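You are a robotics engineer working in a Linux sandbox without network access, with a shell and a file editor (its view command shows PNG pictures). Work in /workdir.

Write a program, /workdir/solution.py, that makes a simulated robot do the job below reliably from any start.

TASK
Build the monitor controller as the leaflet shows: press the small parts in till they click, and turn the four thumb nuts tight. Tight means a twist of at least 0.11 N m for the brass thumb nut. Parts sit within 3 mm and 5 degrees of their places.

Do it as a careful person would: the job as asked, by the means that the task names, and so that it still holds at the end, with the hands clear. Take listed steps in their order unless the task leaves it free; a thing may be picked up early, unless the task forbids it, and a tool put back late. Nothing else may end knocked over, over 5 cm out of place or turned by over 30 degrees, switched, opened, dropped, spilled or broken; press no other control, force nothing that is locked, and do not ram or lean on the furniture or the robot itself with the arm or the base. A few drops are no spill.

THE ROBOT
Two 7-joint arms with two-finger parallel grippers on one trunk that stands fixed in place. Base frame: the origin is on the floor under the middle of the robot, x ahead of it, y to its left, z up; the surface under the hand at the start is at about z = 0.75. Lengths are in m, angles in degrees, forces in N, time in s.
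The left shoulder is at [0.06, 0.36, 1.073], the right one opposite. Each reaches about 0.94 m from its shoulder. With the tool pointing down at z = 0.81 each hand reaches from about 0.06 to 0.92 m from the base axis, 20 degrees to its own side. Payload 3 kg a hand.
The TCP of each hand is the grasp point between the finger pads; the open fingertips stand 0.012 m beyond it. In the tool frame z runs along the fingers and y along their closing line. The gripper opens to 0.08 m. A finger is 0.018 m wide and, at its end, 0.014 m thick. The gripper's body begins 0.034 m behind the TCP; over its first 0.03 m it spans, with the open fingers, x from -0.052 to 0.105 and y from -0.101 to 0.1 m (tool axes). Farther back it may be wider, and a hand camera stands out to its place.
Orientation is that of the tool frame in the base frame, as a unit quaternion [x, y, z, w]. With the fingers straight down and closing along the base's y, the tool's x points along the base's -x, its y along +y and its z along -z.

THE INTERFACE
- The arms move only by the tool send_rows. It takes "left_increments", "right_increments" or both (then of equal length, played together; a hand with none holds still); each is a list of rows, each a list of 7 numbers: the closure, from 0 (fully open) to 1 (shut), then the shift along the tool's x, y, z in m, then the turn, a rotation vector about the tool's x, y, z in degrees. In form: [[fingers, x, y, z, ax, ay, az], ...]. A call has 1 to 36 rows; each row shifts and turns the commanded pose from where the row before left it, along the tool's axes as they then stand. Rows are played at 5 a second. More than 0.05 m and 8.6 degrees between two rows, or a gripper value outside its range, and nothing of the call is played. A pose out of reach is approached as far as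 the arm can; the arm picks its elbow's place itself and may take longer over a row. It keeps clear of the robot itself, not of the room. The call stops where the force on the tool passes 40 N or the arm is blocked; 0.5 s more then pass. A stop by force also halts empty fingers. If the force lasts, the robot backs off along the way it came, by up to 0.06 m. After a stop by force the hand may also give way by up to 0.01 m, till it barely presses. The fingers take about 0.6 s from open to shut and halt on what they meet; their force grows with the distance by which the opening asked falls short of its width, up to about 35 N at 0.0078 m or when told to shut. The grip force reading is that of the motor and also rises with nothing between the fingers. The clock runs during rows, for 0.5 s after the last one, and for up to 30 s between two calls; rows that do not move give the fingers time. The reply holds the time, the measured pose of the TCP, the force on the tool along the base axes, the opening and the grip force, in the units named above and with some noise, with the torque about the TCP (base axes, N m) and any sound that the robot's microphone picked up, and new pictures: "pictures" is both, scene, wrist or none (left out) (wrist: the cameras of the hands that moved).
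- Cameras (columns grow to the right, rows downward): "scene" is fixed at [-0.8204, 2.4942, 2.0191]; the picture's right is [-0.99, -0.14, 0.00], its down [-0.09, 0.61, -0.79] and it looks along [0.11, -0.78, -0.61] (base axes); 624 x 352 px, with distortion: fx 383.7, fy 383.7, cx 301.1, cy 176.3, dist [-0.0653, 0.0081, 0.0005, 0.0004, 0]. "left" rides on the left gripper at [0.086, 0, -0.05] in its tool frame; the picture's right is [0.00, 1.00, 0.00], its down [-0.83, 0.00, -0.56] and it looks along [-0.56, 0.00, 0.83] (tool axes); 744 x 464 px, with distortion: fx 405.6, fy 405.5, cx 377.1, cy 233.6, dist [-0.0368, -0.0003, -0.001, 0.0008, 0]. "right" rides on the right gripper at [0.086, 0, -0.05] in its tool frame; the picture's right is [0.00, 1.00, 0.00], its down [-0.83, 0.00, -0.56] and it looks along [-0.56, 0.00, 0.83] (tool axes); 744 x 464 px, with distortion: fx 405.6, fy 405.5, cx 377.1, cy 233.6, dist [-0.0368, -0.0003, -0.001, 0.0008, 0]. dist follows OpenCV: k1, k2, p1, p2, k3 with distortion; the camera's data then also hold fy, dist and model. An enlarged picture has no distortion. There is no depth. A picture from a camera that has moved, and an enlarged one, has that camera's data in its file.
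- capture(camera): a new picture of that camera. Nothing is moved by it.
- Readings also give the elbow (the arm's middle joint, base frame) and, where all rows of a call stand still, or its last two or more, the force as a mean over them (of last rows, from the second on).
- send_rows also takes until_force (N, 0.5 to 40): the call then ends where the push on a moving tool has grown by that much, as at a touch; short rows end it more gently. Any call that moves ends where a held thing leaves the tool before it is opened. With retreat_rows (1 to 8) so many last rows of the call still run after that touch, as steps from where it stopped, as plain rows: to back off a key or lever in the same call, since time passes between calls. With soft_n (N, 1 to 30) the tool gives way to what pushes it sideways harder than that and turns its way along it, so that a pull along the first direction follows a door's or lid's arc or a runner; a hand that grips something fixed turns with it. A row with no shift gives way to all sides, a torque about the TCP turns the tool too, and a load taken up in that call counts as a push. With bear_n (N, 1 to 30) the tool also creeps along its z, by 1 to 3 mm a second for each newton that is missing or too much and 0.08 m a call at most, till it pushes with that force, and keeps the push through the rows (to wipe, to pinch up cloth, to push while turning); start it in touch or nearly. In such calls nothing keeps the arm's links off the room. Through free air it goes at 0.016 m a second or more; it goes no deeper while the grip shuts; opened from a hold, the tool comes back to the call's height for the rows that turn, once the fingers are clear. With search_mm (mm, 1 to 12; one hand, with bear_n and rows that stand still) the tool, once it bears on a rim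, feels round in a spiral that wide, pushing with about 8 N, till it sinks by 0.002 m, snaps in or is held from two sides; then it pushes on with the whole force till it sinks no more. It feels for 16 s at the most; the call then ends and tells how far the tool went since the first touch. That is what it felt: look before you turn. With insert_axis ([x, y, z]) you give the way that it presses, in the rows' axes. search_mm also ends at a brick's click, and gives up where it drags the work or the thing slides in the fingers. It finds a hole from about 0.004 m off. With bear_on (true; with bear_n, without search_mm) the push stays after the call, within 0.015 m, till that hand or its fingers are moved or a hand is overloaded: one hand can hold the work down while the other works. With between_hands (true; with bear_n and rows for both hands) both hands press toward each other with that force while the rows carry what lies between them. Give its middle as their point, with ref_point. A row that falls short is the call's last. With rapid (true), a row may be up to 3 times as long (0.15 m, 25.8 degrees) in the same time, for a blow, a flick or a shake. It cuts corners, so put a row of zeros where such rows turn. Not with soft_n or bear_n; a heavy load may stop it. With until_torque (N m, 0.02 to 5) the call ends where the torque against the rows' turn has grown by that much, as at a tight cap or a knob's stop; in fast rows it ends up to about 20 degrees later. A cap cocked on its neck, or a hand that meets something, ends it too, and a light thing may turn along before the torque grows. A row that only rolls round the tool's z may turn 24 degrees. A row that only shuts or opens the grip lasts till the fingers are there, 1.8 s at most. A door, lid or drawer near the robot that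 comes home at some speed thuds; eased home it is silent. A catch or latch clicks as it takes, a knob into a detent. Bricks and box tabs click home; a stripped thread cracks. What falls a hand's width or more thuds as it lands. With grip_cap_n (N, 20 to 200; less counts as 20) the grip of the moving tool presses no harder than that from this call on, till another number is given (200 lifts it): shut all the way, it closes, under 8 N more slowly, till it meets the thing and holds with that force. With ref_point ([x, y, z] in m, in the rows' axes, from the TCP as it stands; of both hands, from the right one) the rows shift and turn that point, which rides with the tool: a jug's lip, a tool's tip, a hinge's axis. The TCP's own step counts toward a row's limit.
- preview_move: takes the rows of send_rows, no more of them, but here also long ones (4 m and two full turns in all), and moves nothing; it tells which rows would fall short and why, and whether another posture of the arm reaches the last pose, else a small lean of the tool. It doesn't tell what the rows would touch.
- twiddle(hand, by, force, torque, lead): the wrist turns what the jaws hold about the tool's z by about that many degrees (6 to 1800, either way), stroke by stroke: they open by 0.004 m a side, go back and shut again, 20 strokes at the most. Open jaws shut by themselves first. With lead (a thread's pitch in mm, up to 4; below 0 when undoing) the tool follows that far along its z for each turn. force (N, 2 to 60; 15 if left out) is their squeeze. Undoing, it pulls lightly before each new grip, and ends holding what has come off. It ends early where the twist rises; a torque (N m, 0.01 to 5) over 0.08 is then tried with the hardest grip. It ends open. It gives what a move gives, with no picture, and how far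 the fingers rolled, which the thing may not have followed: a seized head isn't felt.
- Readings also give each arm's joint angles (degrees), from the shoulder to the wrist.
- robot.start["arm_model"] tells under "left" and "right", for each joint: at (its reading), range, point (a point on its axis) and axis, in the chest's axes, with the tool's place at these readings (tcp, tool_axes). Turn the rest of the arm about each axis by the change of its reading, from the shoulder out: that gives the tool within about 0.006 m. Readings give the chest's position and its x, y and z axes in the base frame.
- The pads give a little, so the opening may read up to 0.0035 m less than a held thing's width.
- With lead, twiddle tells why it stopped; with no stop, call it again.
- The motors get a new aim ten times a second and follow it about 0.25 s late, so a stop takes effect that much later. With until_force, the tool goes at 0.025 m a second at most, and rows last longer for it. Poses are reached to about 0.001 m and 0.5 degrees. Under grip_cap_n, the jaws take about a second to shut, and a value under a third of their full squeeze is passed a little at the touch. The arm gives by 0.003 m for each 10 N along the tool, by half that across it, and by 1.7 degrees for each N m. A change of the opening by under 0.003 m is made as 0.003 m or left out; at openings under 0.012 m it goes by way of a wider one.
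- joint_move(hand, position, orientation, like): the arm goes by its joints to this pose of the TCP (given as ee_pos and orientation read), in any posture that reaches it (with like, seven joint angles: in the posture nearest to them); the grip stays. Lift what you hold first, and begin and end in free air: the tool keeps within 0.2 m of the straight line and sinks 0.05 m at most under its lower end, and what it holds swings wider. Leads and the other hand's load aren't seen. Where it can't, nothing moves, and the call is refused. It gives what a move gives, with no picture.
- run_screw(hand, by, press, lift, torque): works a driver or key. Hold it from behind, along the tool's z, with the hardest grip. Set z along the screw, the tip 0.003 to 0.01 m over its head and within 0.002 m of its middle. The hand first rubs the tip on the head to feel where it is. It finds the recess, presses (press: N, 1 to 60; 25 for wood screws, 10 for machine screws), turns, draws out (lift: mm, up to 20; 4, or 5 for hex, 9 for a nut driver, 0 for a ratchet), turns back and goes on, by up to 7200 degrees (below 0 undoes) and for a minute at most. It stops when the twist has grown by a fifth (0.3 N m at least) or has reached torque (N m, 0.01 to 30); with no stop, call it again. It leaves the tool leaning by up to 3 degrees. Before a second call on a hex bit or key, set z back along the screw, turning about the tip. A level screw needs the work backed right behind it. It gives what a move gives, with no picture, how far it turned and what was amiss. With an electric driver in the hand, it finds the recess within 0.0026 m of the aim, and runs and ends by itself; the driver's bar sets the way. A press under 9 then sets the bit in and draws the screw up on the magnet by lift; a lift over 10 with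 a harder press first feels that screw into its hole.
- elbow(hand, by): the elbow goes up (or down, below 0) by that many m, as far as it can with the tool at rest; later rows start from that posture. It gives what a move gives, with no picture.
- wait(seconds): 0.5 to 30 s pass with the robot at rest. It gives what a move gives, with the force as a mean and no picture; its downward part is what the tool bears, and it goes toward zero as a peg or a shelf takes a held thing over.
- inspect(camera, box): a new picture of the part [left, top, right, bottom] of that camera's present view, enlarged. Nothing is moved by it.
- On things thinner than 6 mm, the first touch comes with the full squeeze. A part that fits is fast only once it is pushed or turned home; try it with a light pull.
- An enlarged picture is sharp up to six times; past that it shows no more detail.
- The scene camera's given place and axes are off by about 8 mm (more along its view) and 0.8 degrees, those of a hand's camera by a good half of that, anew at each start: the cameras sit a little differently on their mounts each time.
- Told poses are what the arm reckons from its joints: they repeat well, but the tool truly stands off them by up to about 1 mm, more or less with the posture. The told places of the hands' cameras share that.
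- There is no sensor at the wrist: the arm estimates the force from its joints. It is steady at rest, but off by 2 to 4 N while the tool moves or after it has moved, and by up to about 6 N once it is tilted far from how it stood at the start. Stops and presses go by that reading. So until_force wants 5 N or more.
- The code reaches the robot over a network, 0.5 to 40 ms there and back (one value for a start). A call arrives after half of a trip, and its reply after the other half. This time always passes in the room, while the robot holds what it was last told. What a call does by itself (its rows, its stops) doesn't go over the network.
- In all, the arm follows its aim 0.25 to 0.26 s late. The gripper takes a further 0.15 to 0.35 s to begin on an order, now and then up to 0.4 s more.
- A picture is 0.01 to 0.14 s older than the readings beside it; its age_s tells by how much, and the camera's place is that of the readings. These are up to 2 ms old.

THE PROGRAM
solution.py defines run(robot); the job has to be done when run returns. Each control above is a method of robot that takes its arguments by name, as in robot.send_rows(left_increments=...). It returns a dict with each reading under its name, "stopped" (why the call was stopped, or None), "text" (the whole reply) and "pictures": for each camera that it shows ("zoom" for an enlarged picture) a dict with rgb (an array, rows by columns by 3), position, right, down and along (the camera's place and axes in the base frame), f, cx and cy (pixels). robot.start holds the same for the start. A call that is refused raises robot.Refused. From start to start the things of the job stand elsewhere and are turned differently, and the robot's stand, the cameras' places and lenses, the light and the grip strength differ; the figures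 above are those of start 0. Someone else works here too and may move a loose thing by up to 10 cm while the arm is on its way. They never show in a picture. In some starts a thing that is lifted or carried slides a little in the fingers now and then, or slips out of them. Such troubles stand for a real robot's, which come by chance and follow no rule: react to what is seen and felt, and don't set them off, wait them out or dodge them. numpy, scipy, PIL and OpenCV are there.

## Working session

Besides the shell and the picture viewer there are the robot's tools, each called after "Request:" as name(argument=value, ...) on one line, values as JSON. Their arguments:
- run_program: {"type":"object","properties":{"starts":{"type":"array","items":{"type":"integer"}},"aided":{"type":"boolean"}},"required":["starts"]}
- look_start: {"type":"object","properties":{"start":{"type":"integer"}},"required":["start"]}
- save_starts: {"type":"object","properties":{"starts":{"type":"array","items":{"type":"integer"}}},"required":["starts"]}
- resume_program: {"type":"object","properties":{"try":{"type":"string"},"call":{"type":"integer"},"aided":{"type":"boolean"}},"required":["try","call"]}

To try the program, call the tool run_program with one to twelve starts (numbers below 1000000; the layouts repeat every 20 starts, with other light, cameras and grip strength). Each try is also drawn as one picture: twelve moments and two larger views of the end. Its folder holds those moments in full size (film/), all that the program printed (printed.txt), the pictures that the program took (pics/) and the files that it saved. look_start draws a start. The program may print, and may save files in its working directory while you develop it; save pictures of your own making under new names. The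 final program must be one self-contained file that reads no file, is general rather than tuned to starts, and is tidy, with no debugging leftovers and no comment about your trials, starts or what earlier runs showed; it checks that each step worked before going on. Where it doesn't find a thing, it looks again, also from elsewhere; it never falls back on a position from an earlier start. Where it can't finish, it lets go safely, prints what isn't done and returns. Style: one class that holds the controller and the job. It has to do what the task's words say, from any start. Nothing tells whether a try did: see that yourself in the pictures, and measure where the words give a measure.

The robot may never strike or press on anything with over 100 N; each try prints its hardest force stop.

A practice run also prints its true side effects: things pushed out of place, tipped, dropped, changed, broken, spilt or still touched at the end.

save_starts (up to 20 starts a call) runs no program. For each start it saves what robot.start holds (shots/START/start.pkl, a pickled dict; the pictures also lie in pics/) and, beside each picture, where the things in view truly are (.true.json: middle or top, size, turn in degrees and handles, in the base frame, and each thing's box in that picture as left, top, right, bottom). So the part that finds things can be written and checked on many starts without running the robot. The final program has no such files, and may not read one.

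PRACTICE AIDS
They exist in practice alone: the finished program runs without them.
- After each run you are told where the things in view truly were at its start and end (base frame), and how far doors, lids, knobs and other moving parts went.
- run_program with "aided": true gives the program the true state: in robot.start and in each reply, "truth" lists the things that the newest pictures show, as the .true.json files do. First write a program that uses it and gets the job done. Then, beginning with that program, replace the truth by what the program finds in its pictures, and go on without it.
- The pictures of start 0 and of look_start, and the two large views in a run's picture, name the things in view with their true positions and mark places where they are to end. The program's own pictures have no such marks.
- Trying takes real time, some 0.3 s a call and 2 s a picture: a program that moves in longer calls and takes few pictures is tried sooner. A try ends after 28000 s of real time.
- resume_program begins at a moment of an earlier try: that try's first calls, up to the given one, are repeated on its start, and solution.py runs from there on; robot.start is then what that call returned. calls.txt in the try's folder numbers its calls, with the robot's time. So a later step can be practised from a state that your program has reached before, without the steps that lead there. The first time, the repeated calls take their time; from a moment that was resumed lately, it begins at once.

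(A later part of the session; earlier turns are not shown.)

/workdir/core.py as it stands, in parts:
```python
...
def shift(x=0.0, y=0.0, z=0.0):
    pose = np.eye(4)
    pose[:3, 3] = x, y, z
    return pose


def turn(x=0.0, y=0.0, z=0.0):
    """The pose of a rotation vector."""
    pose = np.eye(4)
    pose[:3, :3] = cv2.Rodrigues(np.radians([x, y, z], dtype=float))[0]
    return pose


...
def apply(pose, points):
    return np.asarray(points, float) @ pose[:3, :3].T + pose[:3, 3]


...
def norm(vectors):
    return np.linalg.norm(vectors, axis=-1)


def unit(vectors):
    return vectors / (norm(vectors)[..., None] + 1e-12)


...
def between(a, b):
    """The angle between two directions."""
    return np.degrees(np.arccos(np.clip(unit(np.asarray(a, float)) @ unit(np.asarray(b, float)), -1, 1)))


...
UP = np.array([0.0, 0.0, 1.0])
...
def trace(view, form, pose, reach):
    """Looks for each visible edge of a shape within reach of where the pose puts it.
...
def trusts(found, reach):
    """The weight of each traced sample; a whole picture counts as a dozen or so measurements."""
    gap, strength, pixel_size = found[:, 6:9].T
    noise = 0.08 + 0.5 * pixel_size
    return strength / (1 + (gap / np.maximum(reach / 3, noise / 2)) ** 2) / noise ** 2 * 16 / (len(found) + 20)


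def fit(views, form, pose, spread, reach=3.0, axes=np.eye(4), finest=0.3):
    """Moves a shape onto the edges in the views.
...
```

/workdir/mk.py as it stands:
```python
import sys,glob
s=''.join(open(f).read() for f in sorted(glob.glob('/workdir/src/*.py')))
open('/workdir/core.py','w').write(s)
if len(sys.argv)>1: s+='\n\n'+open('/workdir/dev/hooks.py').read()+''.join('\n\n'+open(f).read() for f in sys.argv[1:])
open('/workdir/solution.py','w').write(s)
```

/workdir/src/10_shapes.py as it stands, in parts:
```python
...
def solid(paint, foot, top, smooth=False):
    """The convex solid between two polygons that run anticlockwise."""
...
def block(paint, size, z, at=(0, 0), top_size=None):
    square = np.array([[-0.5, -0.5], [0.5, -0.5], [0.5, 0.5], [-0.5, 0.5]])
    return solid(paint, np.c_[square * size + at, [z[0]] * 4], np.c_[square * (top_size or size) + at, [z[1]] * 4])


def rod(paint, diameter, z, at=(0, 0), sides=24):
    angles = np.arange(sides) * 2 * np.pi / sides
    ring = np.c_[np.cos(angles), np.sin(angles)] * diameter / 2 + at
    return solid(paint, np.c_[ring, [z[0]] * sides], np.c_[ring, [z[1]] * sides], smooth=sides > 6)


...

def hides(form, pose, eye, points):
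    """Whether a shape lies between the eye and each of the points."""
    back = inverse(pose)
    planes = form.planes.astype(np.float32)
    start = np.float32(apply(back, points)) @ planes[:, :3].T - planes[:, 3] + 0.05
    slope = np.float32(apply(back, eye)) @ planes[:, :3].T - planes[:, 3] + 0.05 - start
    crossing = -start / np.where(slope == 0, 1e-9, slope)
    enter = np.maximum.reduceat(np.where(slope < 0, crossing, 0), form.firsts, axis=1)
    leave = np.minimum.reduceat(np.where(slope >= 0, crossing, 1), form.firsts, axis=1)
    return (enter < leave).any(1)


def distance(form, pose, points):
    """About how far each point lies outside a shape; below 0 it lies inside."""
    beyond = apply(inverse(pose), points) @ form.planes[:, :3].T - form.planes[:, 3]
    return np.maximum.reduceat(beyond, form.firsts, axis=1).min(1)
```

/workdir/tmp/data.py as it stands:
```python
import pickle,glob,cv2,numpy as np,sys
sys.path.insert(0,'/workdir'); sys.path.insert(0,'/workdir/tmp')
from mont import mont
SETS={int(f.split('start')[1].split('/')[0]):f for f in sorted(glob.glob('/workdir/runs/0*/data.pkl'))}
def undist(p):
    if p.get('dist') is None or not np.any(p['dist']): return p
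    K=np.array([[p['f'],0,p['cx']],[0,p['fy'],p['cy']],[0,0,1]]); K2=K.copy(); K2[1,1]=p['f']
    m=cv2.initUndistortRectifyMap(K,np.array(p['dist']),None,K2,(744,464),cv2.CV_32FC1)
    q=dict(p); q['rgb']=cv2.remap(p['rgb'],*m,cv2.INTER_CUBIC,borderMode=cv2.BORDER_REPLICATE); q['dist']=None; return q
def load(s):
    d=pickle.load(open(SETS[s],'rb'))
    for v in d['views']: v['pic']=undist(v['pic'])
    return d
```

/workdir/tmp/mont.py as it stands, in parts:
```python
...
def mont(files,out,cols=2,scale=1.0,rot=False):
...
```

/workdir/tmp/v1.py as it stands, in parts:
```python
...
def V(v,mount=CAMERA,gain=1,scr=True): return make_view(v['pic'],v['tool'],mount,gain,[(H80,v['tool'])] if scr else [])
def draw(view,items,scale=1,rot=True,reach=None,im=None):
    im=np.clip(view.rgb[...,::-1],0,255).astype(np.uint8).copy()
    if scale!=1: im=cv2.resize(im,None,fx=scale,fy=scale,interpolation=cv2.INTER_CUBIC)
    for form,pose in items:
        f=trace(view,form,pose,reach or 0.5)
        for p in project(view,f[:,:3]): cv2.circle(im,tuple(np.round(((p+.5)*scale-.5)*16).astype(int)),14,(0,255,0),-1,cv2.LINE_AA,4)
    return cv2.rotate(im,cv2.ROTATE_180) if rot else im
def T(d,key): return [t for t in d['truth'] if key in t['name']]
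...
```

View /workdir/tmp/m.png

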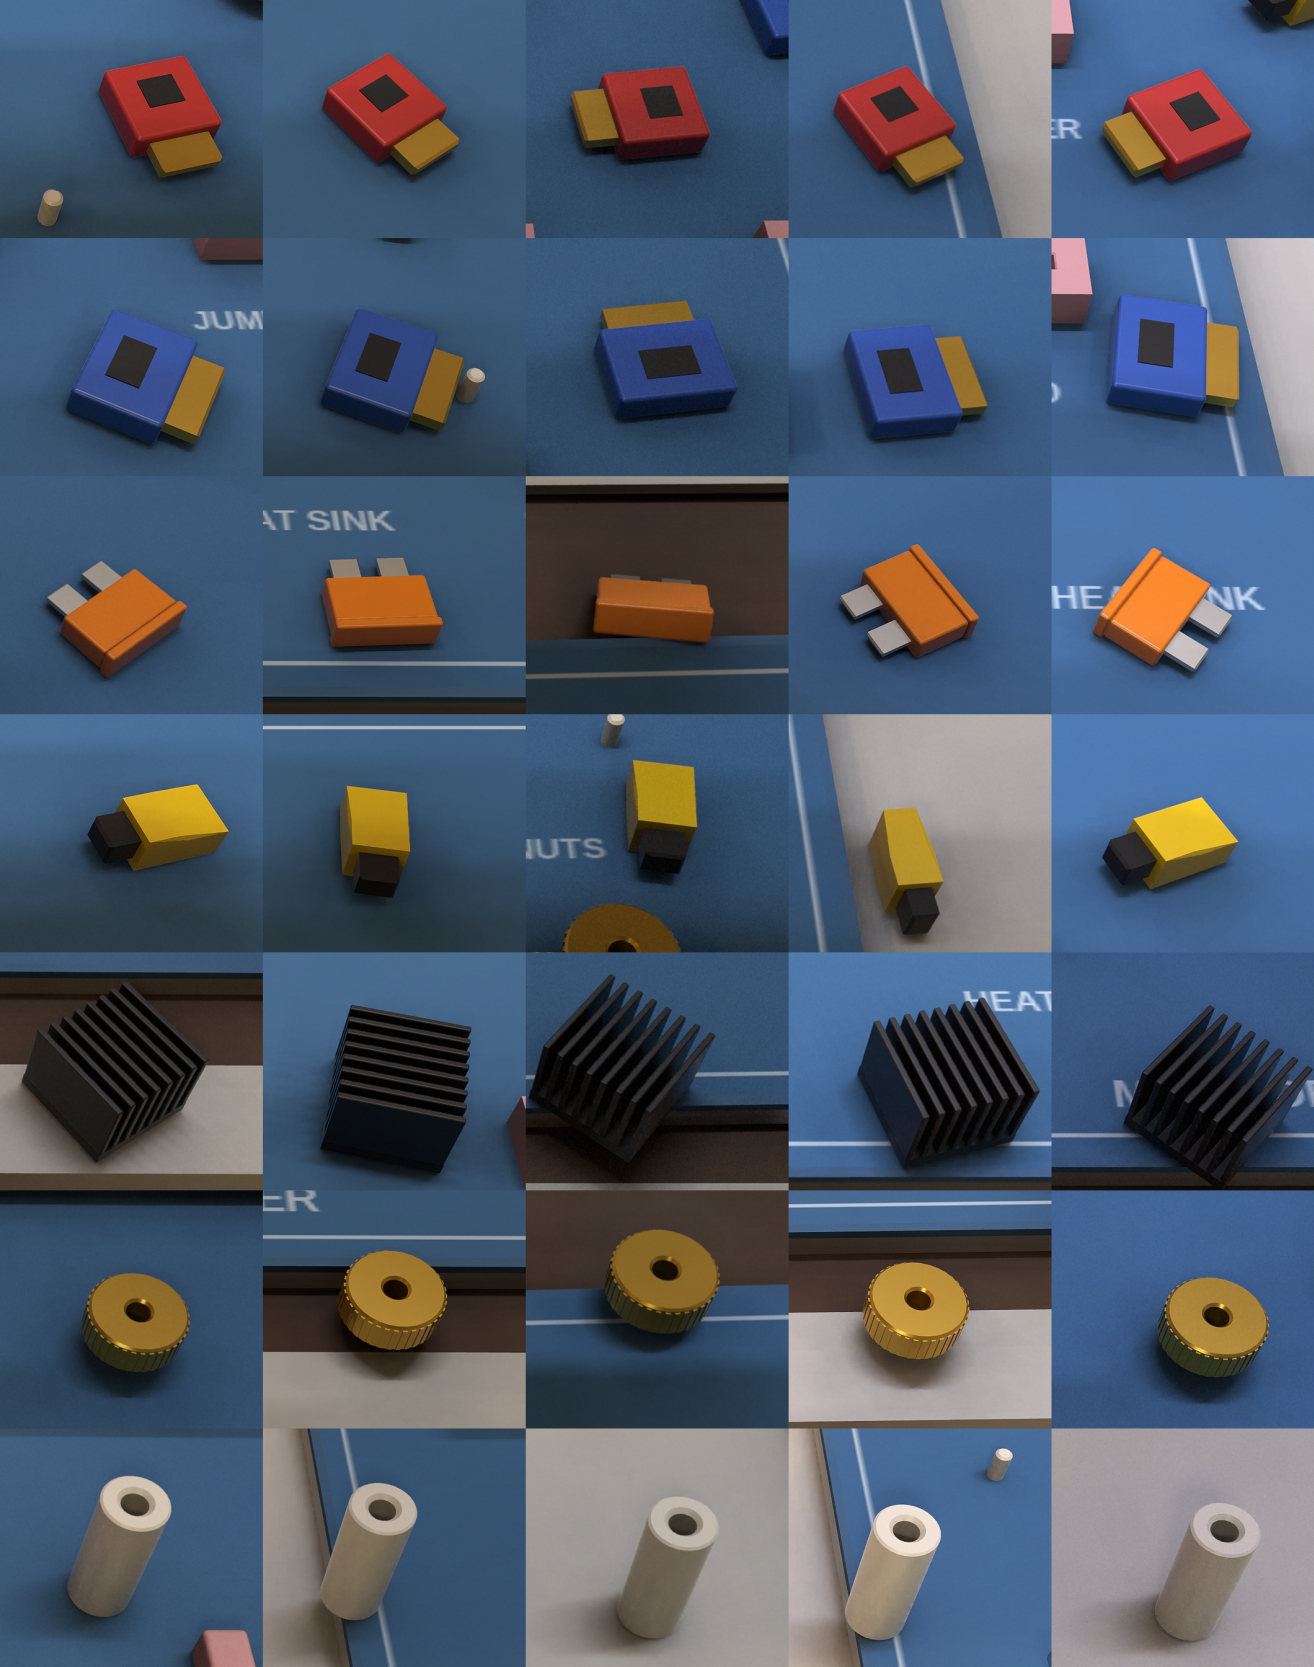

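```bash
cd /workdir && python3 - <<'E'
import re
s=open('src/10_shapes.py').read()
a=s.index('def rod('); b=s.index('def hides(')
s=s[:a]+'''def rod(paint, diameter, z, at=(0, 0), top_diameter=None, sides=24):
    angles = np.arange(sides) * 2 * np.pi / sides
    ring = np.c_[np.cos(angles), np.sin(angles)] / 2
    return solid(paint, np.c_[ring * diameter + at, [z[0]] * sides],
                 np.c_[ring * (top_diameter or diameter) + at, [z[1]] * sides], smooth=sides > 6)


def shape(step, *solids, sheer=0.05):
    """Joins solids, with samples about a step apart along their edges and twice that on their faces.

    The solids hide only what lies deeper than sheer behind them.
    """
    corners = np.vstack([one.corners for one in solids])
    form = Record(planes=np.vstack([one.planes for one in solids]), sheer=sheer, paint=solids[0].paint,
                  firsts=np.cumsum([0] + [len(one.planes) for one in solids[:-1]]), corners=corners,
                  middle=(corners.min(0) + corners.max(0)) / 2, size=np.ptp(corners, axis=0))
    rows = []
    for one in solids:
        for start, end, left, right, smooth in one.edges:
            count = int(norm(end - start) / step + 0.5) or int(norm(end - start) > 0.4)
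            rows += [[*(start + (end - start) * (k + 0.5) / count), *unit(end - start), *left, *right, smooth,
                      one.paint] for k in range(count)]
    rows = np.array(rows)
    form.edge = Record(point=rows[:, :3], along=rows[:, 3:6], left=rows[:, 6:9], right=rows[:, 9:12],
                       smooth=rows[:, 12] > 0, paint=rows[:, 13].astype(int))
    faces = np.vstack([one.faces for one in solids])
    paints = np.concatenate([[one.paint] * len(one.faces) for one in solids])
    spans = np.cross(faces[:, 1] - faces[:, 0], faces[:, 2] - faces[:, 0])
    tally = np.cumsum(norm(spans)) / 2
    chosen = np.searchsorted(tally, np.arange(step ** 2, tally[-1], 2 * step ** 2))
    points = (faces[chosen] * np.random.default_rng(0).dirichlet(np.ones(3), len(chosen))[..., None]).sum(1)
    outer = distance(form, np.eye(4), points + unit(spans[chosen]) * 0.02) > 0
    form.skin = Record(point=points[outer], normal=unit(spans[chosen])[outer], paint=paints[chosen][outer])
    return form


'''+s[b:]
s=s.replace('planes[:, 3] + 0.05','planes[:, 3] + form.sheer')
open('src/10_shapes.py','w').write(s)
E
python3 mk.py
cat > tmp/dims.py <<'E'
from v1 import *
CAL=pickle.load(open('/workdir/tmp/cal.pkl','rb'))
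def refine(make,p,inst,fixed=(),iters=5,prior=1.0,reach=(1.5,.8,.5,.4,.3,.3,.3)):
    """inst: list of [views,pose]"""
    p=dict(p); keys=[k for k in p if k not in fixed]
    for r in reach:
        F=make(**p); D=[]
        for k in keys:
            q=dict(p); q[k]+=1e-4; D.append((make(**q).edge.point-F.edge.point)/1e-4)
        D=np.array(D); n=len(keys); A=np.eye(n)/prior**2; b=np.zeros(n); st=[]
        for I in inst:
            I[1]=fit(I[0],F,I[1],[3,3,3,10,10,10],reach=r)
            H=np.zeros((n+6,n+6)); g=np.zeros(n+6); mid=apply(I[1],F.middle)
            for v in I[0]:
                f=trace(v,F,I[1],r); idx=f[:,9].astype(int)
                L=np.c_[np.einsum('kij,ij->ik',D[:,idx],f[:,3:6]@I[1][:3,:3]),f[:,3:6],np.cross(f[:,:3]-mid,f[:,3:6])]
                W=L.T*trusts(f,r); H+=W@L; g+=W@f[:,6]; st.append(np.average(np.minimum(abs(f[:,6]),.3),weights=f[:,7]))
            Hi=np.linalg.inv(H[n:,n:]+np.eye(6)*.05)
            A+=H[:n,:n]-H[:n,n:]@Hi@H[n:,:n]; b+=g[:n]-H[:n,n:]@Hi@g[n:]
        s=np.linalg.solve(A,b)
        for k,x in zip(keys,s): p[k]+=x*1.3
    sd=np.sqrt(np.diag(np.linalg.inv(A)))
    print({k:(round(float(p[k]),2)) for k in keys},'res',round(np.mean(st),3))
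    return p
def instances(key,init,maxn=8):
    out=[]
    for s in SETS:
        d=load(s)
        for t in T(d,key):
            c=np.array(t['centre'])*1000
            vs=[V(v,CAL[s,v['hand']][0],CAL[s,v['hand']][2]) for v in d['views'] if v['tag']==t['name'] and norm(v['target']-c)<9]
            P=init(t,c)
            if len(vs)>=2 and P is not None: out.append([vs,P,s,t]); break
        if len(out)>=maxn: break
    return out
def show(inst,F,out='/workdir/tmp/m.png',n=4,crop=(slice(40,424),slice(180,564))):
    cv2.imwrite(out,np.hstack([draw(I[0][0],[(F,I[1])])[crop] for I in inst[:n]]))
E
cat > tmp/d1.py <<'E'
from dims import *
def lying(h): return lambda t,c: shift(*c)@turn(z=t['yaw'])@turn(x=t['tilt'])@shift(z=-h/2) if abs(t['tilt']-90)<8 else None
def module(paint):
    return lambda w,t,z0,z1,tw,tt,cw,c0,c1,cy: shape(1,block(paint,(w,t),(z0,z1)),block('brass',(tw,tt),(0,z0)),block('black',(cw,.2),(c0,c1),(0,cy)))
def fuse(w,t,z0,z1,z2,lw,lt,bw,bt,bx): return shape(1,block('orange',(w,t),(z0,z1)),block('orange',(lw,lt),(z1,z2)),*[block('white',(bw,bt),(0,z0),(s*bx,0)) for s in (1,-1)])
def jumper(a,b,c,d,z0,z1,pw,pt): return shape(1,block('yellow',(a,b),(z0,z1),top_size=(c,d)),block('black',(pw,pt),(0,z0)))
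rows=[]
for key,make,p,h in (('red',module('red'),dict(w=16,t=6,z0=7,z1=22,tw=11,tt=2.4,cw=6.4,c0=12,c1=18,cy=3.),22),
    ('blue a',module('blue'),dict(w=21,t=6,z0=7,z1=22,tw=16,tt=2.4,cw=9.5,c0=12,c1=18,cy=3.),22),
    ('fuse',fuse,dict(w=19,t=5,z0=7,z1=17,z2=19,lw=20,lt=6,bw=5.2,bt=.8,bx=4.6),19),
    ('jumper',jumper,dict(a=10,b=8,c=11,d=5,z0=7,z1=22,pw=6.5,pt=4.6),22)):
    I=instances(key,lying(h))
    p=refine(make,p,I,reach=(2.5,1.5,1,.8,.6,.5,.4,.3,.3,.3)); F=make(**p)
    print(key,[(i[2],np.round(apply(i[1],F.middle)-np.array(i[3]['centre'])*1000,1).tolist(),round(between(i[1][:3,2],UP),1)) for i in I])
    rows.append(np.hstack([draw(i[0][0],[(F,i[1])])[70:394,200:544] for i in I[:4]]))
cv2.imwrite('/workdir/tmp/m.png',np.vstack(rows))
E
cd tmp && time python3 d1.py
```

```text
{'w': 15.87, 't': 5.14, 'z0': 5.67, 'z1': 21.53, 'tw': 11.08, 'tt': 2.5, 'cw': 6.71, 'c0': 11.55, 'c1': 17.67, 'cy': 3.11} res 0.065
red [(20, [0.3, -0.6, 0.3], np.float64(89.7)), (21, [0.5, 0.2, -0.3], np.float64(89.8)), (22, [1.1, -0.8, -0.2], np.float64(90.3)), (23, [0.0, 0.0, 0.4], np.float64(90.0)), (24, [0.6, -0.0, 0.9], np.float64(89.7)), (26, [0.4, -0.2, 0.2], np.float64(90.0)), (28, [1.0, -0.5, -0.2], np.float64(89.6)), (30, [-0.3, -0.6, -0.2], np.float64(89.6))]
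{'w': 20.68, 't': 5.31, 'z0': 5.83, 'z1': 21.71, 'tw': 16.08, 'tt': 2.38, 'cw': 9.76, 'c0': 11.73, 'c1': 17.87, 'cy': 3.17} res 0.073
blue a [(20, [0.1, -0.4, 0.6], np.float64(90.4)), (21, [0.5, -0.5, 0.3], np.float64(90.1)), (22, [0.4, -1.2, 0.2], np.float64(90.5)), (23, [0.5, -0.4, 0.1], np.float64(89.5)), (24, [0.4, 0.4, 0.5], np.float64(90.2)), (26, [0.9, 0.0, -0.5], np.float64(89.4)), (28, [1.7, -0.2, -0.5], np.float64(89.9)), (30, [1.2, -0.1, -1.6], np.float64(89.8))]
{'w': 18.9, 't': 4.17, 'z0': 6.26, 'z1': 16.74, 'z2': 18.67, 'lw': 19.3, 'lt': 5.68, 'bw': 5.28, 'bt': 0.12, 'bx': 4.6} res 0.09
fuse [(20, [0.4, 0.1, -0.4], np.float64(89.8)), (21, [0.5, -0.5, -0.3], np.float64(88.2)), (22, [0.6, -0.3, 0.2], np.float64(88.9)), (24, [-0.5, 0.8, -0.3], np.float64(88.5)), (26, [0.8, 0.2, -0.3], np.float64(87.5)), (28, [0.9, -0.1, -1.0], np.float64(88.1)), (30, [0.5, -0.6, -0.7], np.float64(87.9)), (36, [0.5, -0.2, -0.1], np.float64(87.9))]
{'a': 10.03, 'b': 8.4, 'c': 11.05, 'd': 6.21, 'z0': 5.69, 'z1': 21.8, 'pw': 6.89, 'pt': 4.78} res 0.071
jumper [(20, [0.0, 0.0, 0.8], np.float64(96.8)), (21, [1.1, -0.0, -0.6], np.float64(96.5)), (22, [0.9, -0.9, -0.0], np.float64(96.5)), (23, [0.6, -0.7, 0.2], np.float64(96.6)), (24, [0.9, 0.6, -0.3], np.float64(96.3)), (26, [-0.5, 0.2, -1.2], np.float64(90.8)), (28, [0.6, 0.5, 0.1], np.float64(96.6)), (30, [1.0, -0.5, -1.0], np.float64(96.2))]
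real	0m10.904s
user	0m10.864s
sys	0m1.363s
```

View /workdir/tmp/m.png

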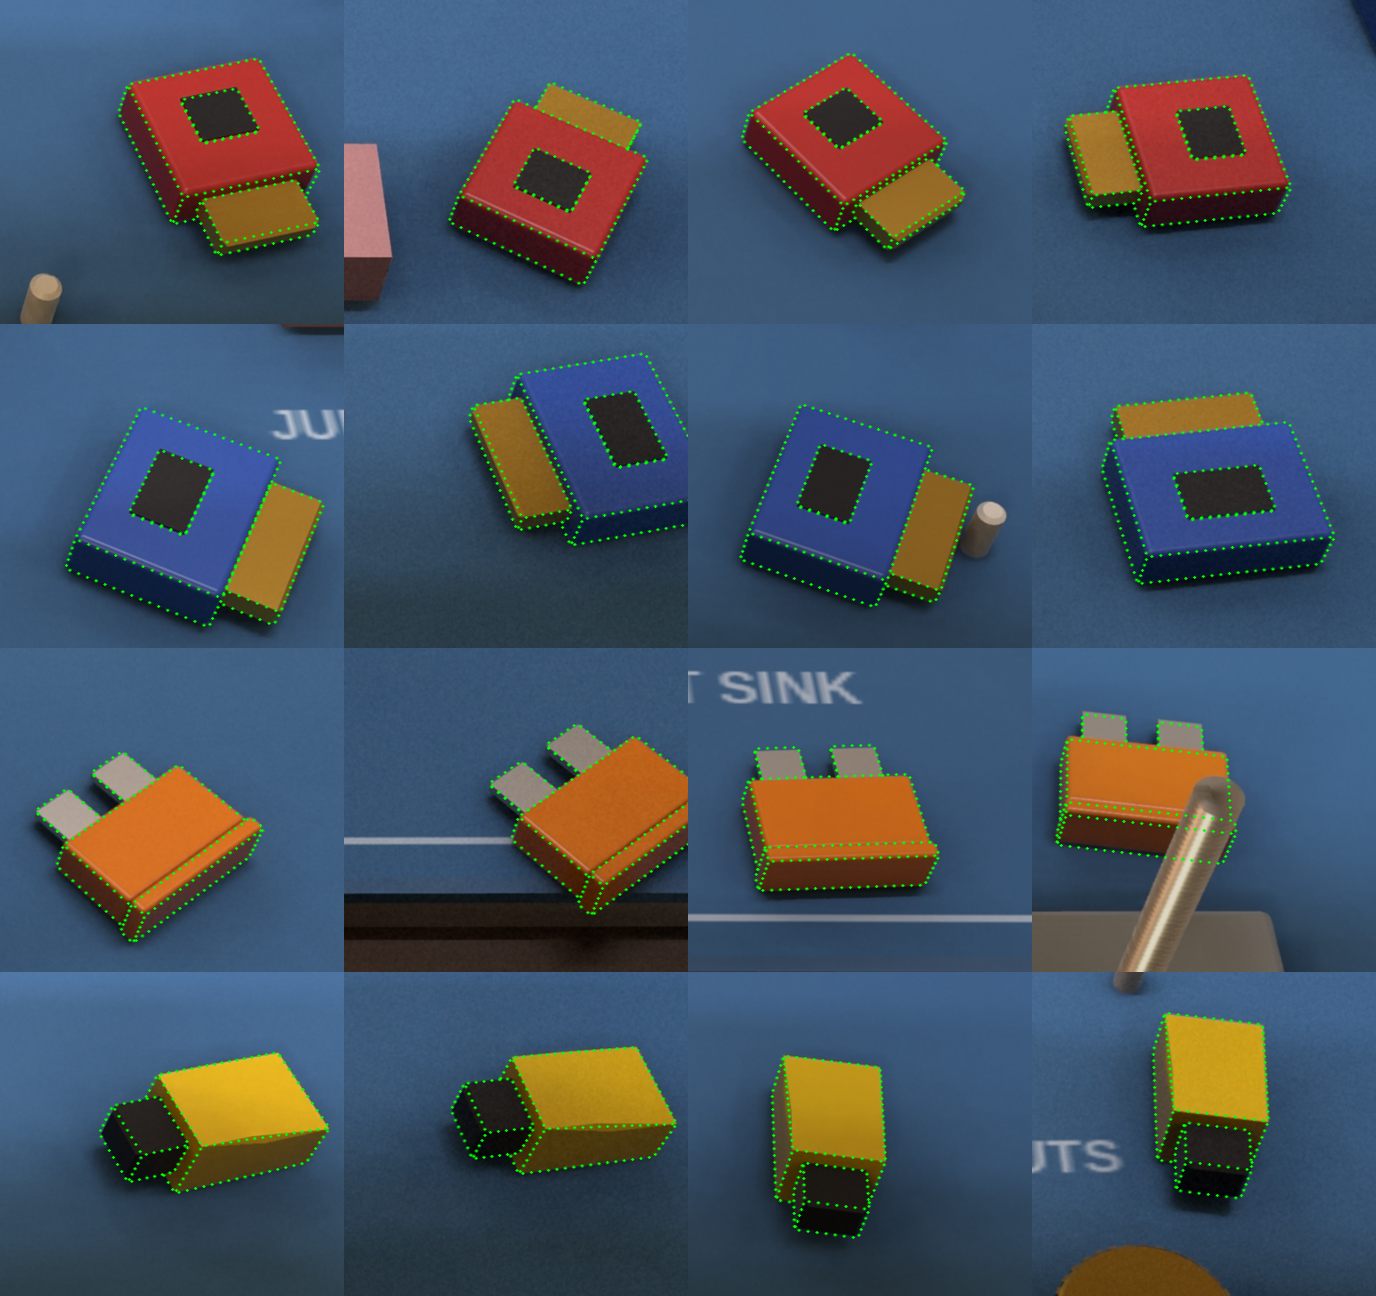

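```bash
cd /workdir/tmp && cat > d2.py <<'E'
from dims import *
def standing(h): return lambda t,c: shift(*c)@turn(z=t['yaw'])@shift(z=-h/2) if abs(t['tilt'])<3 else None
def sink(a,b,h0,h,t,pitch,fl): return shape(1.5,block('black',(a,b),(0,h0)),*[block('black',(t,fl),(h0,h),((i-3.5)*pitch,0)) for i in range(8)])
def nut(d,z0,z1,z2,d2,hd,hz,cd): return shape(2,rod('brass',d,(z0,z1)),rod('brass',d,(z1,z2),top_diameter=d2),rod('brass',cd,(0,z0)),rod('black',hd,(hz-.02,hz),sides=12),sheer=.8)
def spacer(d,h,hd,hz): return shape(2,rod('white',d,(0,h)),rod('black',hd,(hz-.02,hz),sides=12),sheer=.8)
rows=[]
for key,make,p,h,fx in (('sink',sink,dict(a=22,b=22,h0=3,h=17,t=1,pitch=2.95,fl=22),17,()),
    ('nut',nut,dict(d=18,z0=5,z1=11.4,z2=12,d2=16.5,hd=4.4,hz=11.6,cd=10),12,('z2','cd')),
    ('spacer',spacer,dict(d=12,h=27.6,hd=5,hz=27.2),28,())):
    I=instances(key,standing(h))
    p=refine(make,p,I,fx,reach=(1.5,1,.8,.6,.5,.4,.3,.3,.3)); F=make(**p)
    print(key,[(i[2],np.round(apply(i[1],F.middle)-np.array(i[3]['centre'])*1000,1).tolist(),round(float(between(i[1][:3,2],UP)),1)) for i in I])
    rows.append(np.hstack([draw(i[0][0],[(F,i[1])])[40:424,200:544] for i in I[:4]]))
cv2.imwrite('/workdir/tmp/m.png',np.vstack(rows))
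E
time python3 d2.py
```

```text
{'a': 21.78, 'b': 21.76, 'h0': 2.68, 'h': 16.7, 't': 1.08, 'pitch': 2.96, 'fl': 21.85} res 0.076
sink [(20, [0.6, 0.0, -0.4], 0.4), (21, [0.7, 0.0, -0.4], 0.5), (22, [0.9, -0.7, -0.8], 0.3), (23, [-0.2, 0.1, -0.1], 0.1), (26, [0.1, 0.0, -0.6], 0.4), (28, [0.5, 0.9, -0.5], 0.1), (30, [-0.3, -0.6, -0.1], 0.4), (38, [-1.0, 0.1, -0.5], 0.6)]
{'d': 18.61, 'z0': 6.28, 'z1': 11.95, 'd2': 18.56, 'hd': 4.68, 'hz': 12.06} res 0.111
nut [(20, [0.7, 0.6, -0.8], 0.6), (21, [0.6, 0.0, -0.8], 0.5), (22, [0.7, -0.3, -0.8], 0.9), (23, [0.5, -0.5, -0.4], 1.2), (24, [0.4, 0.9, -0.4], 1.1), (26, [0.7, 0.3, -1.3], 1.6), (28, [1.0, 0.5, -1.3], 1.4), (30, [1.5, -0.3, -1.7], 1.1)]
{'d': 12.12, 'h': 27.36, 'hd': 5.04, 'hz': 26.96} res 0.06
spacer [(20, [0.4, 0.3, 0.4], 0.2), (21, [1.4, -0.0, -0.3], 0.5), (22, [0.3, 0.4, -0.6], 0.1), (23, [0.1, 0.4, -0.2], 1.0), (24, [0.3, -0.0, -0.3], 0.1), (26, [0.9, 0.6, 0.3], 0.2), (28, [0.1, 1.2, -0.8], 0.3), (30, [1.0, 0.0, -0.7], 0.2)]
real	0m9.075s
user	0m9.174s
sys	0m1.017s
```

View /workdir/tmp/m.png

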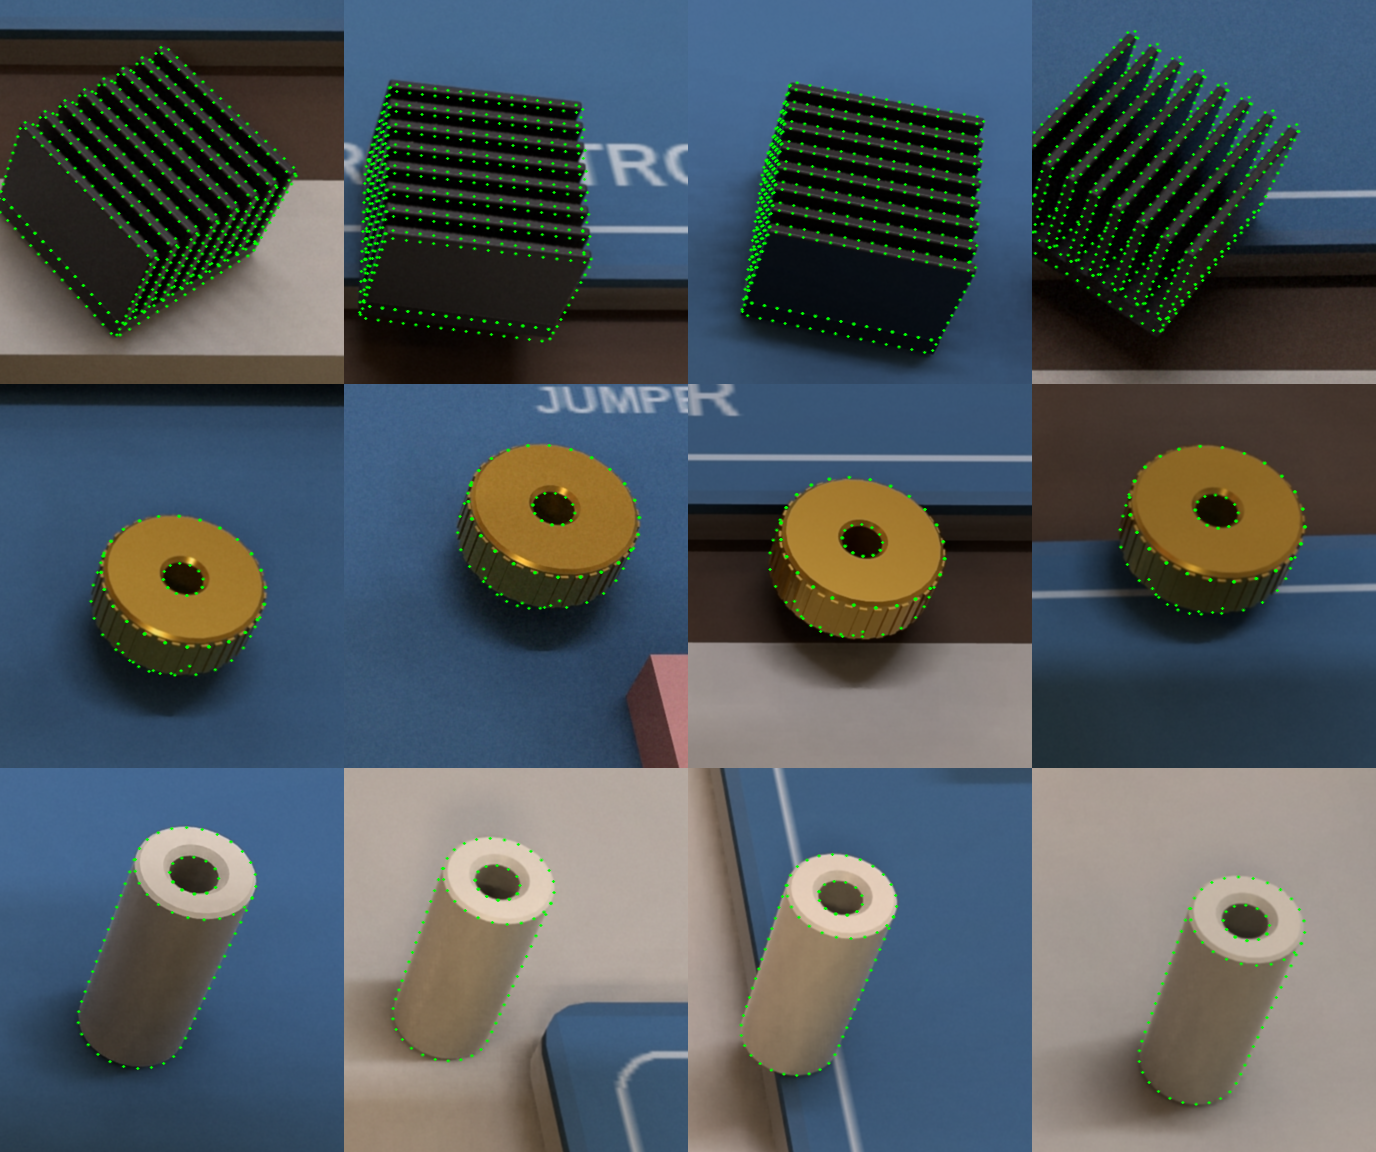

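```bash
cd /workdir/tmp && cat > d3.py <<'E'
from dims import *
STUDS=[(x,y) for x in (-63,63) for y in (-22,22)]
def board(L,W,t,rd,hd,kx,ky,kw,kd,kz,fx,fy,fw,fz,cx,cy,cw,cd,cz,ox,oy,ow,od,oz,gx,gy,gw,gd,gz,vx,vy,vw,vd,vz,ux,uy,uw,ud,uz,jx,jy,jw,jd,jz,fi,ci,cj,oi,oj):
    return shape(2.5,block('green',(L,W),(-t,0)),
      *[rod('brass',rd,(0,.03),at,sides=16) for at in STUDS],*[rod('black',hd,(0.03,.06),at,sides=12) for at in STUDS],
      block('black',(kw,kd),(0,kz),(kx,ky)),block('white',(fw,fw),(0,fz),(fx,fy)),
      block('white',(cw,cd),(0,cz),(cx,cy)),
      block('orange',(ow,od),(0,oz),(ox,oy)),block('green',(gw,gd),(0,gz),(gx,gy)),
      block('blue',(vw,vd),(0,vz),(vx,vy)),block('white',(uw,ud),(0,uz),(ux,uy)),block('black',(jw,jd),(0,jz),(jx,jy)))
p=dict(L=140,W=58,t=1.6,rd=9.3,hd=5.3,kx=-46,ky=3.8,kw=15.9,kd=7.2,kz=7,fx=-12,fy=2.9,fw=26.3,fz=5,cx=20,cy=3,cw=20.8,cd=7.3,cz=7,ox=54.1,oy=4,ow=18.9,od=6.5,oz=7,gx=42.5,gy=20.3,gw=10.9,gd=9,gz=7,
 vx=-26,vy=-23.5,vw=31,vd=11,vz=12.5,ux=6.2,uy=-22.5,uw=14.5,ud=13,uz=6,jx=34,jy=-22.5,jw=9,jd=13,jz=10.5,fi=0,ci=0,cj=0,oi=0,oj=0)
I=instances('board',lambda t,c: shift(*c)@turn(z=t['yaw'])@shift(z=-5.4) if 'green' in t['name'] else None,10)
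F=board(**p)
for i in I:
    for _ in range(2): i[1]=fit(i[0],F,i[1],[9,9,9,12,12,5],reach=8)
p=refine(board,p,I,('fi','ci','cj','oi','oj'),reach=(1.5,1,.8,.6,.5,.4)); F=board(**p)
print([(i[2],np.round(apply(i[1],F.middle)-np.array(i[3]['centre'])*1000,1).tolist(),round(float(between(i[1][:3,2],UP)),1),i[3]['tilt']) for i in I])
ims=[draw(i[0][k],[(F,i[1])]) for i,k in zip(I[:6],(0,1,2,0,1,2))]
mont(ims,'/workdir/tmp/m.png',2)
E
time python3 d3.py
```

```text
{'L': 140.08, 'W': 58.15, 't': 0.33, 'rd': 9.6, 'hd': 5.08, 'kx': -46.03, 'ky': 3.98, 'kw': 15.84, 'kd': 7.22, 'kz': 6.89, 'fx': -12.03, 'fy': 2.99, 'fw': 26.49, 'fz': 5.09, 'cx': 20.0, 'cy': 3.0, 'cw': 20.97, 'cd': 7.38, 'cz': 7.11, 'ox': 54.0, 'oy': 3.99, 'ow': 19.39, 'od': 6.57, 'oz': 7.03, 'gx': 42.52, 'gy': 20.49, 'gw': 10.91, 'gd': 8.85, 'gz': 6.89, 'vx': -26.03, 'vy': -23.44, 'vw': 30.67, 'vd': 10.65, 'vz': 12.33, 'ux': 5.96, 'uy': -23.47, 'uw': 14.26, 'ud': 10.41, 'uz': 5.91, 'jx': 33.99, 'jy': -22.52, 'jw': 8.57, 'jd': 12.6, 'jz': 10.83} res 0.133
[(20, [-0.2, -0.2, 0.5], 11.3, 11), (21, [1.2, -0.5, 0.2], 5.7, 6), (22, [0.2, 0.4, 0.3], 0.1, 0), (23, [0.6, -0.7, 0.1], 13.7, 14), (24, [-0.1, 0.0, 0.4], 0.1, 0), (26, [1.0, 0.1, 0.7], 0.2, 0), (28, [0.6, 0.7, 0.2], 0.1, 0), (30, [0.7, 0.0, -0.7], 11.6, 11), (36, [0.3, -0.4, 0.6], 8.2, 8), (38, [0.2, 0.1, -1.2], 8.1, 8)]
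real	0m12.667s
user	0m20.232s
sys	0m0.795s
```

View /workdir/tmp/m.png

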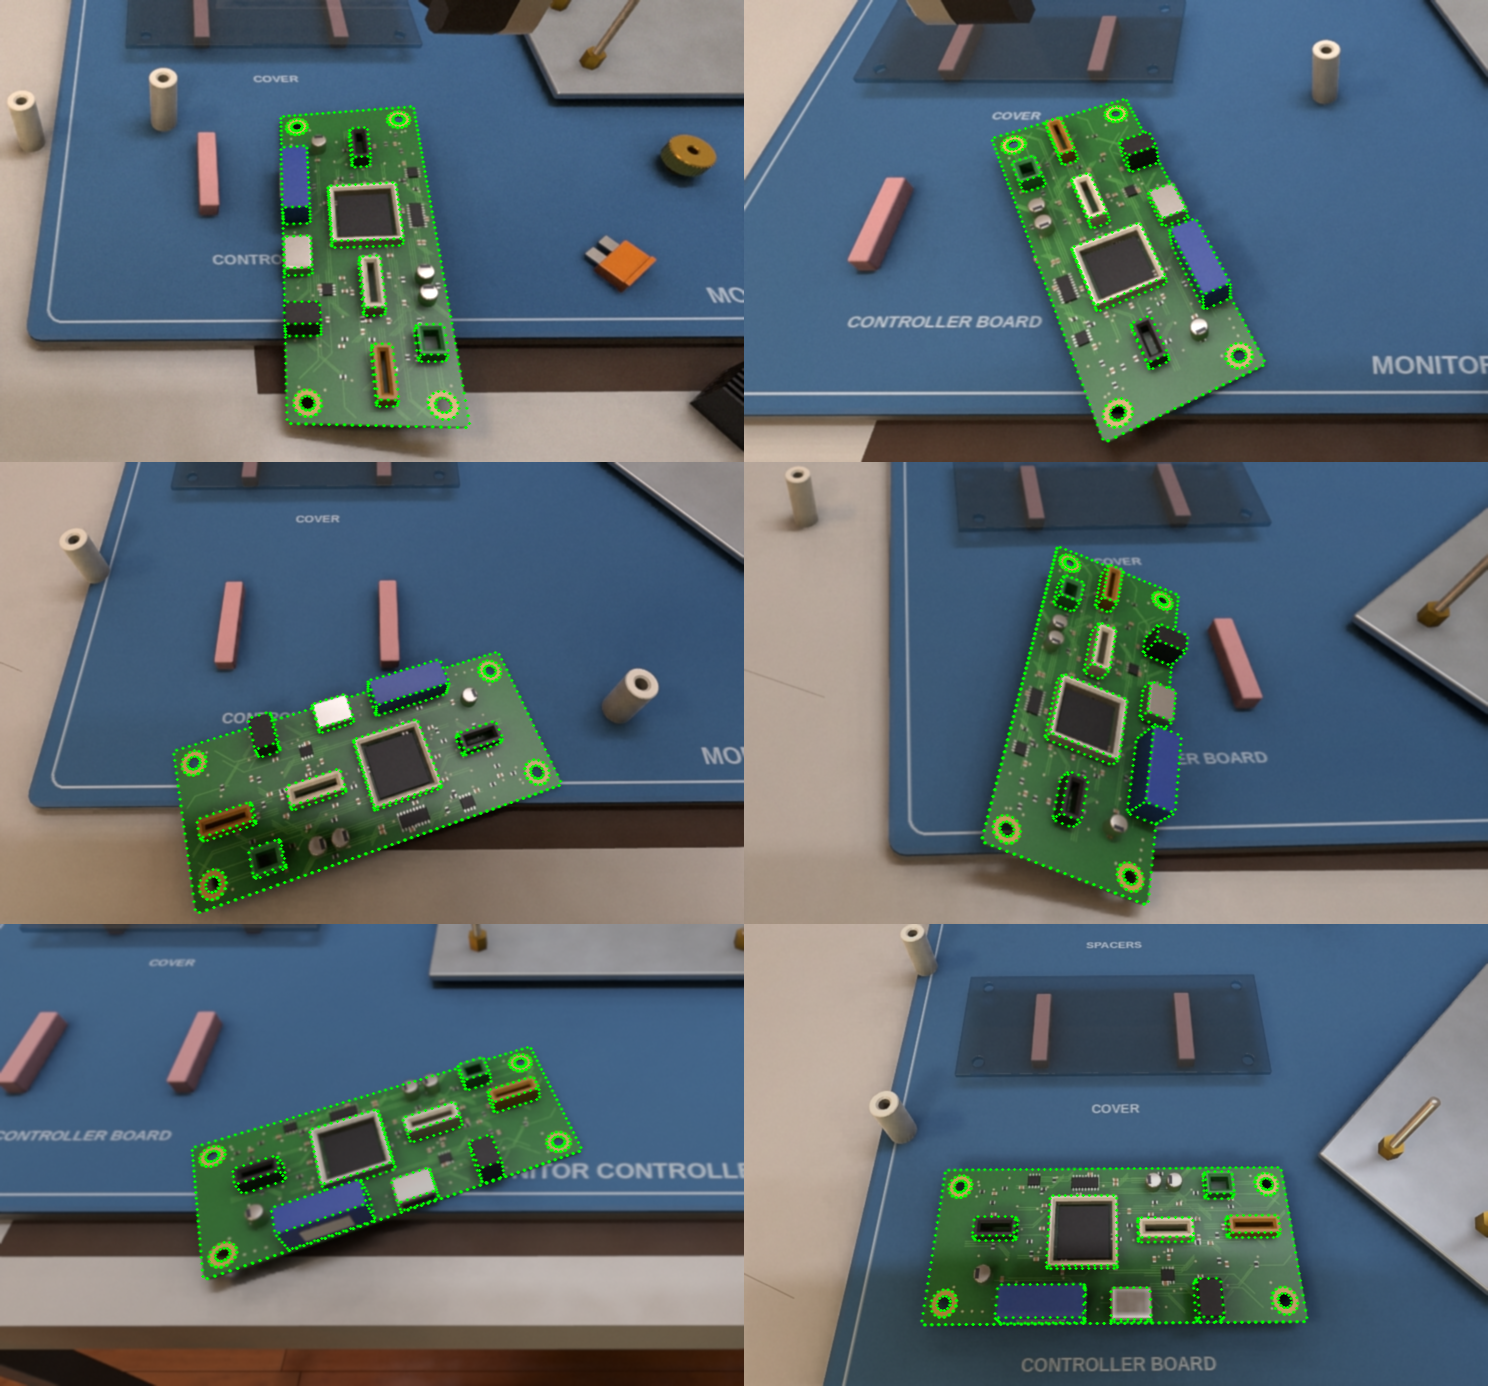

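```bash
cd /workdir/tmp && cat > d4.py <<'E'
from dims import *
def base(L,W,z0,z1,hd,hz,sd,sz,top,td,sx,sy):
    S=[(a*sx,b*sy) for a in (1,-1) for b in (1,-1)]
    return shape(2.5,block('white',(L,W),(z0,z1)),*[rod('brass',hd,(z1,hz),at,sides=6) for at in S],
      *[rod('white',sd,(hz,sz),at,sides=10) for at in S],*[rod('white',sd,(sz,top),at,td,sides=10) for at in S])
def cover(L,W,t,hd,sx,sy):
    return shape(2.5,block('mat',(L,W),(0,t)),*[rod('mat',hd,(0,t),(a*sx,b*sy),sides=12) for a in (1,-1) for b in (1,-1)],sheer=2)
I=instances('base',lambda t,c: shift(*c)@turn(z=t['yaw'])@shift(z=-27.5),10)
p=dict(L=170,W=84,z0=2,z1=6,hd=8,hz=15,sd=4,sz=53.7,top=55,td=2.4,sx=63,sy=22)
p=refine(base,p,I,('top','td'),reach=(3,2,1.5,1,.8,.6,.5,.4)); F=base(**p)
print([(i[2],np.round(i[1][:3,3]+[0,0,27.5]-np.array(i[3]['centre'])*1000,1).tolist(),round(float(between(i[1][:3,2],UP)),1),i[3]['tilt']) for i in I])
ims=[draw(i[0][k],[(F,i[1])]*(k==0)) for i,k in zip(I[:4],(0,1,2,0,1,2))]
I=instances('cover',lambda t,c: shift(*c)@turn(z=t['yaw'])@shift(z=-1.5),10)
p=refine(cover,dict(L=146,W=58,t=3,hd=6.5,sx=63,sy=22),I,(),reach=(3,2,1.5,1,.8,.6,.5,.4)); F=cover(**p)
print([(i[2],np.round(apply(i[1],F.middle)-np.array(i[3]['centre'])*1000,1).tolist(),round(float(between(i[1][:3,2],UP)),1),i[3]['tilt']) for i in I])
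ims+=[draw(i[0][k],[(F,i[1])]*(k==0)) for i,k in zip(I[:2],(0,1,2,0,1,2))]
mont(ims,'/workdir/tmp/m.png',2)
E
time python3 d4.py
```

```text
{'L': 168.63, 'W': 82.9, 'z0': 7.39, 'z1': 7.77, 'hd': 8.95, 'hz': 15.03, 'sd': 4.0, 'sz': 53.79, 'sx': 62.96, 'sy': 21.98} res 0.167
[(20, [0.1, 0.1, 0.5], 0.2, 0), (21, [0.9, 0.1, 0.9], 0.0, 0), (22, [-0.0, 0.4, 0.9], 0.2, 0), (23, [1.2, 0.1, 0.2], 0.2, 0), (24, [0.1, 0.3, 0.8], 0.1, 0), (26, [0.6, -0.0, 0.9], 0.2, 0), (28, [0.5, 0.0, 0.2], 1.0, 1), (30, [1.2, 0.1, 0.3], 0.3, 0), (36, [-0.1, -0.6, -0.0], 0.3, 0), (38, [-0.3, -0.2, -0.5], 0.1, 0)]
{'L': 146.38, 'W': 57.32, 't': 0.03, 'hd': 5.02, 'sx': 63.02, 'sy': 21.86} res 0.15
[(20, [-0.1, 0.3, 0.2], 1.8, 0), (21, [0.9, 0.3, -0.2], 1.8, 0), (22, [0.6, 0.5, -1.6], 3.8, 0), (23, [0.9, 0.2, -1.1], 3.7, 0), (24, [-0.5, 0.4, 0.7], 1.4, 0), (26, [0.9, 0.2, -0.4], 3.5, 0), (28, [0.8, 0.7, -0.9], 3.5, 0), (30, [0.2, -0.1, -0.2], 3.2, 0), (36, [-0.4, -0.1, 0.1], 3.0, 0), (38, [0.5, -0.5, -2.0], 3.4, 0)]
real	0m10.390s
user	0m12.403s
sys	0m1.310s
```

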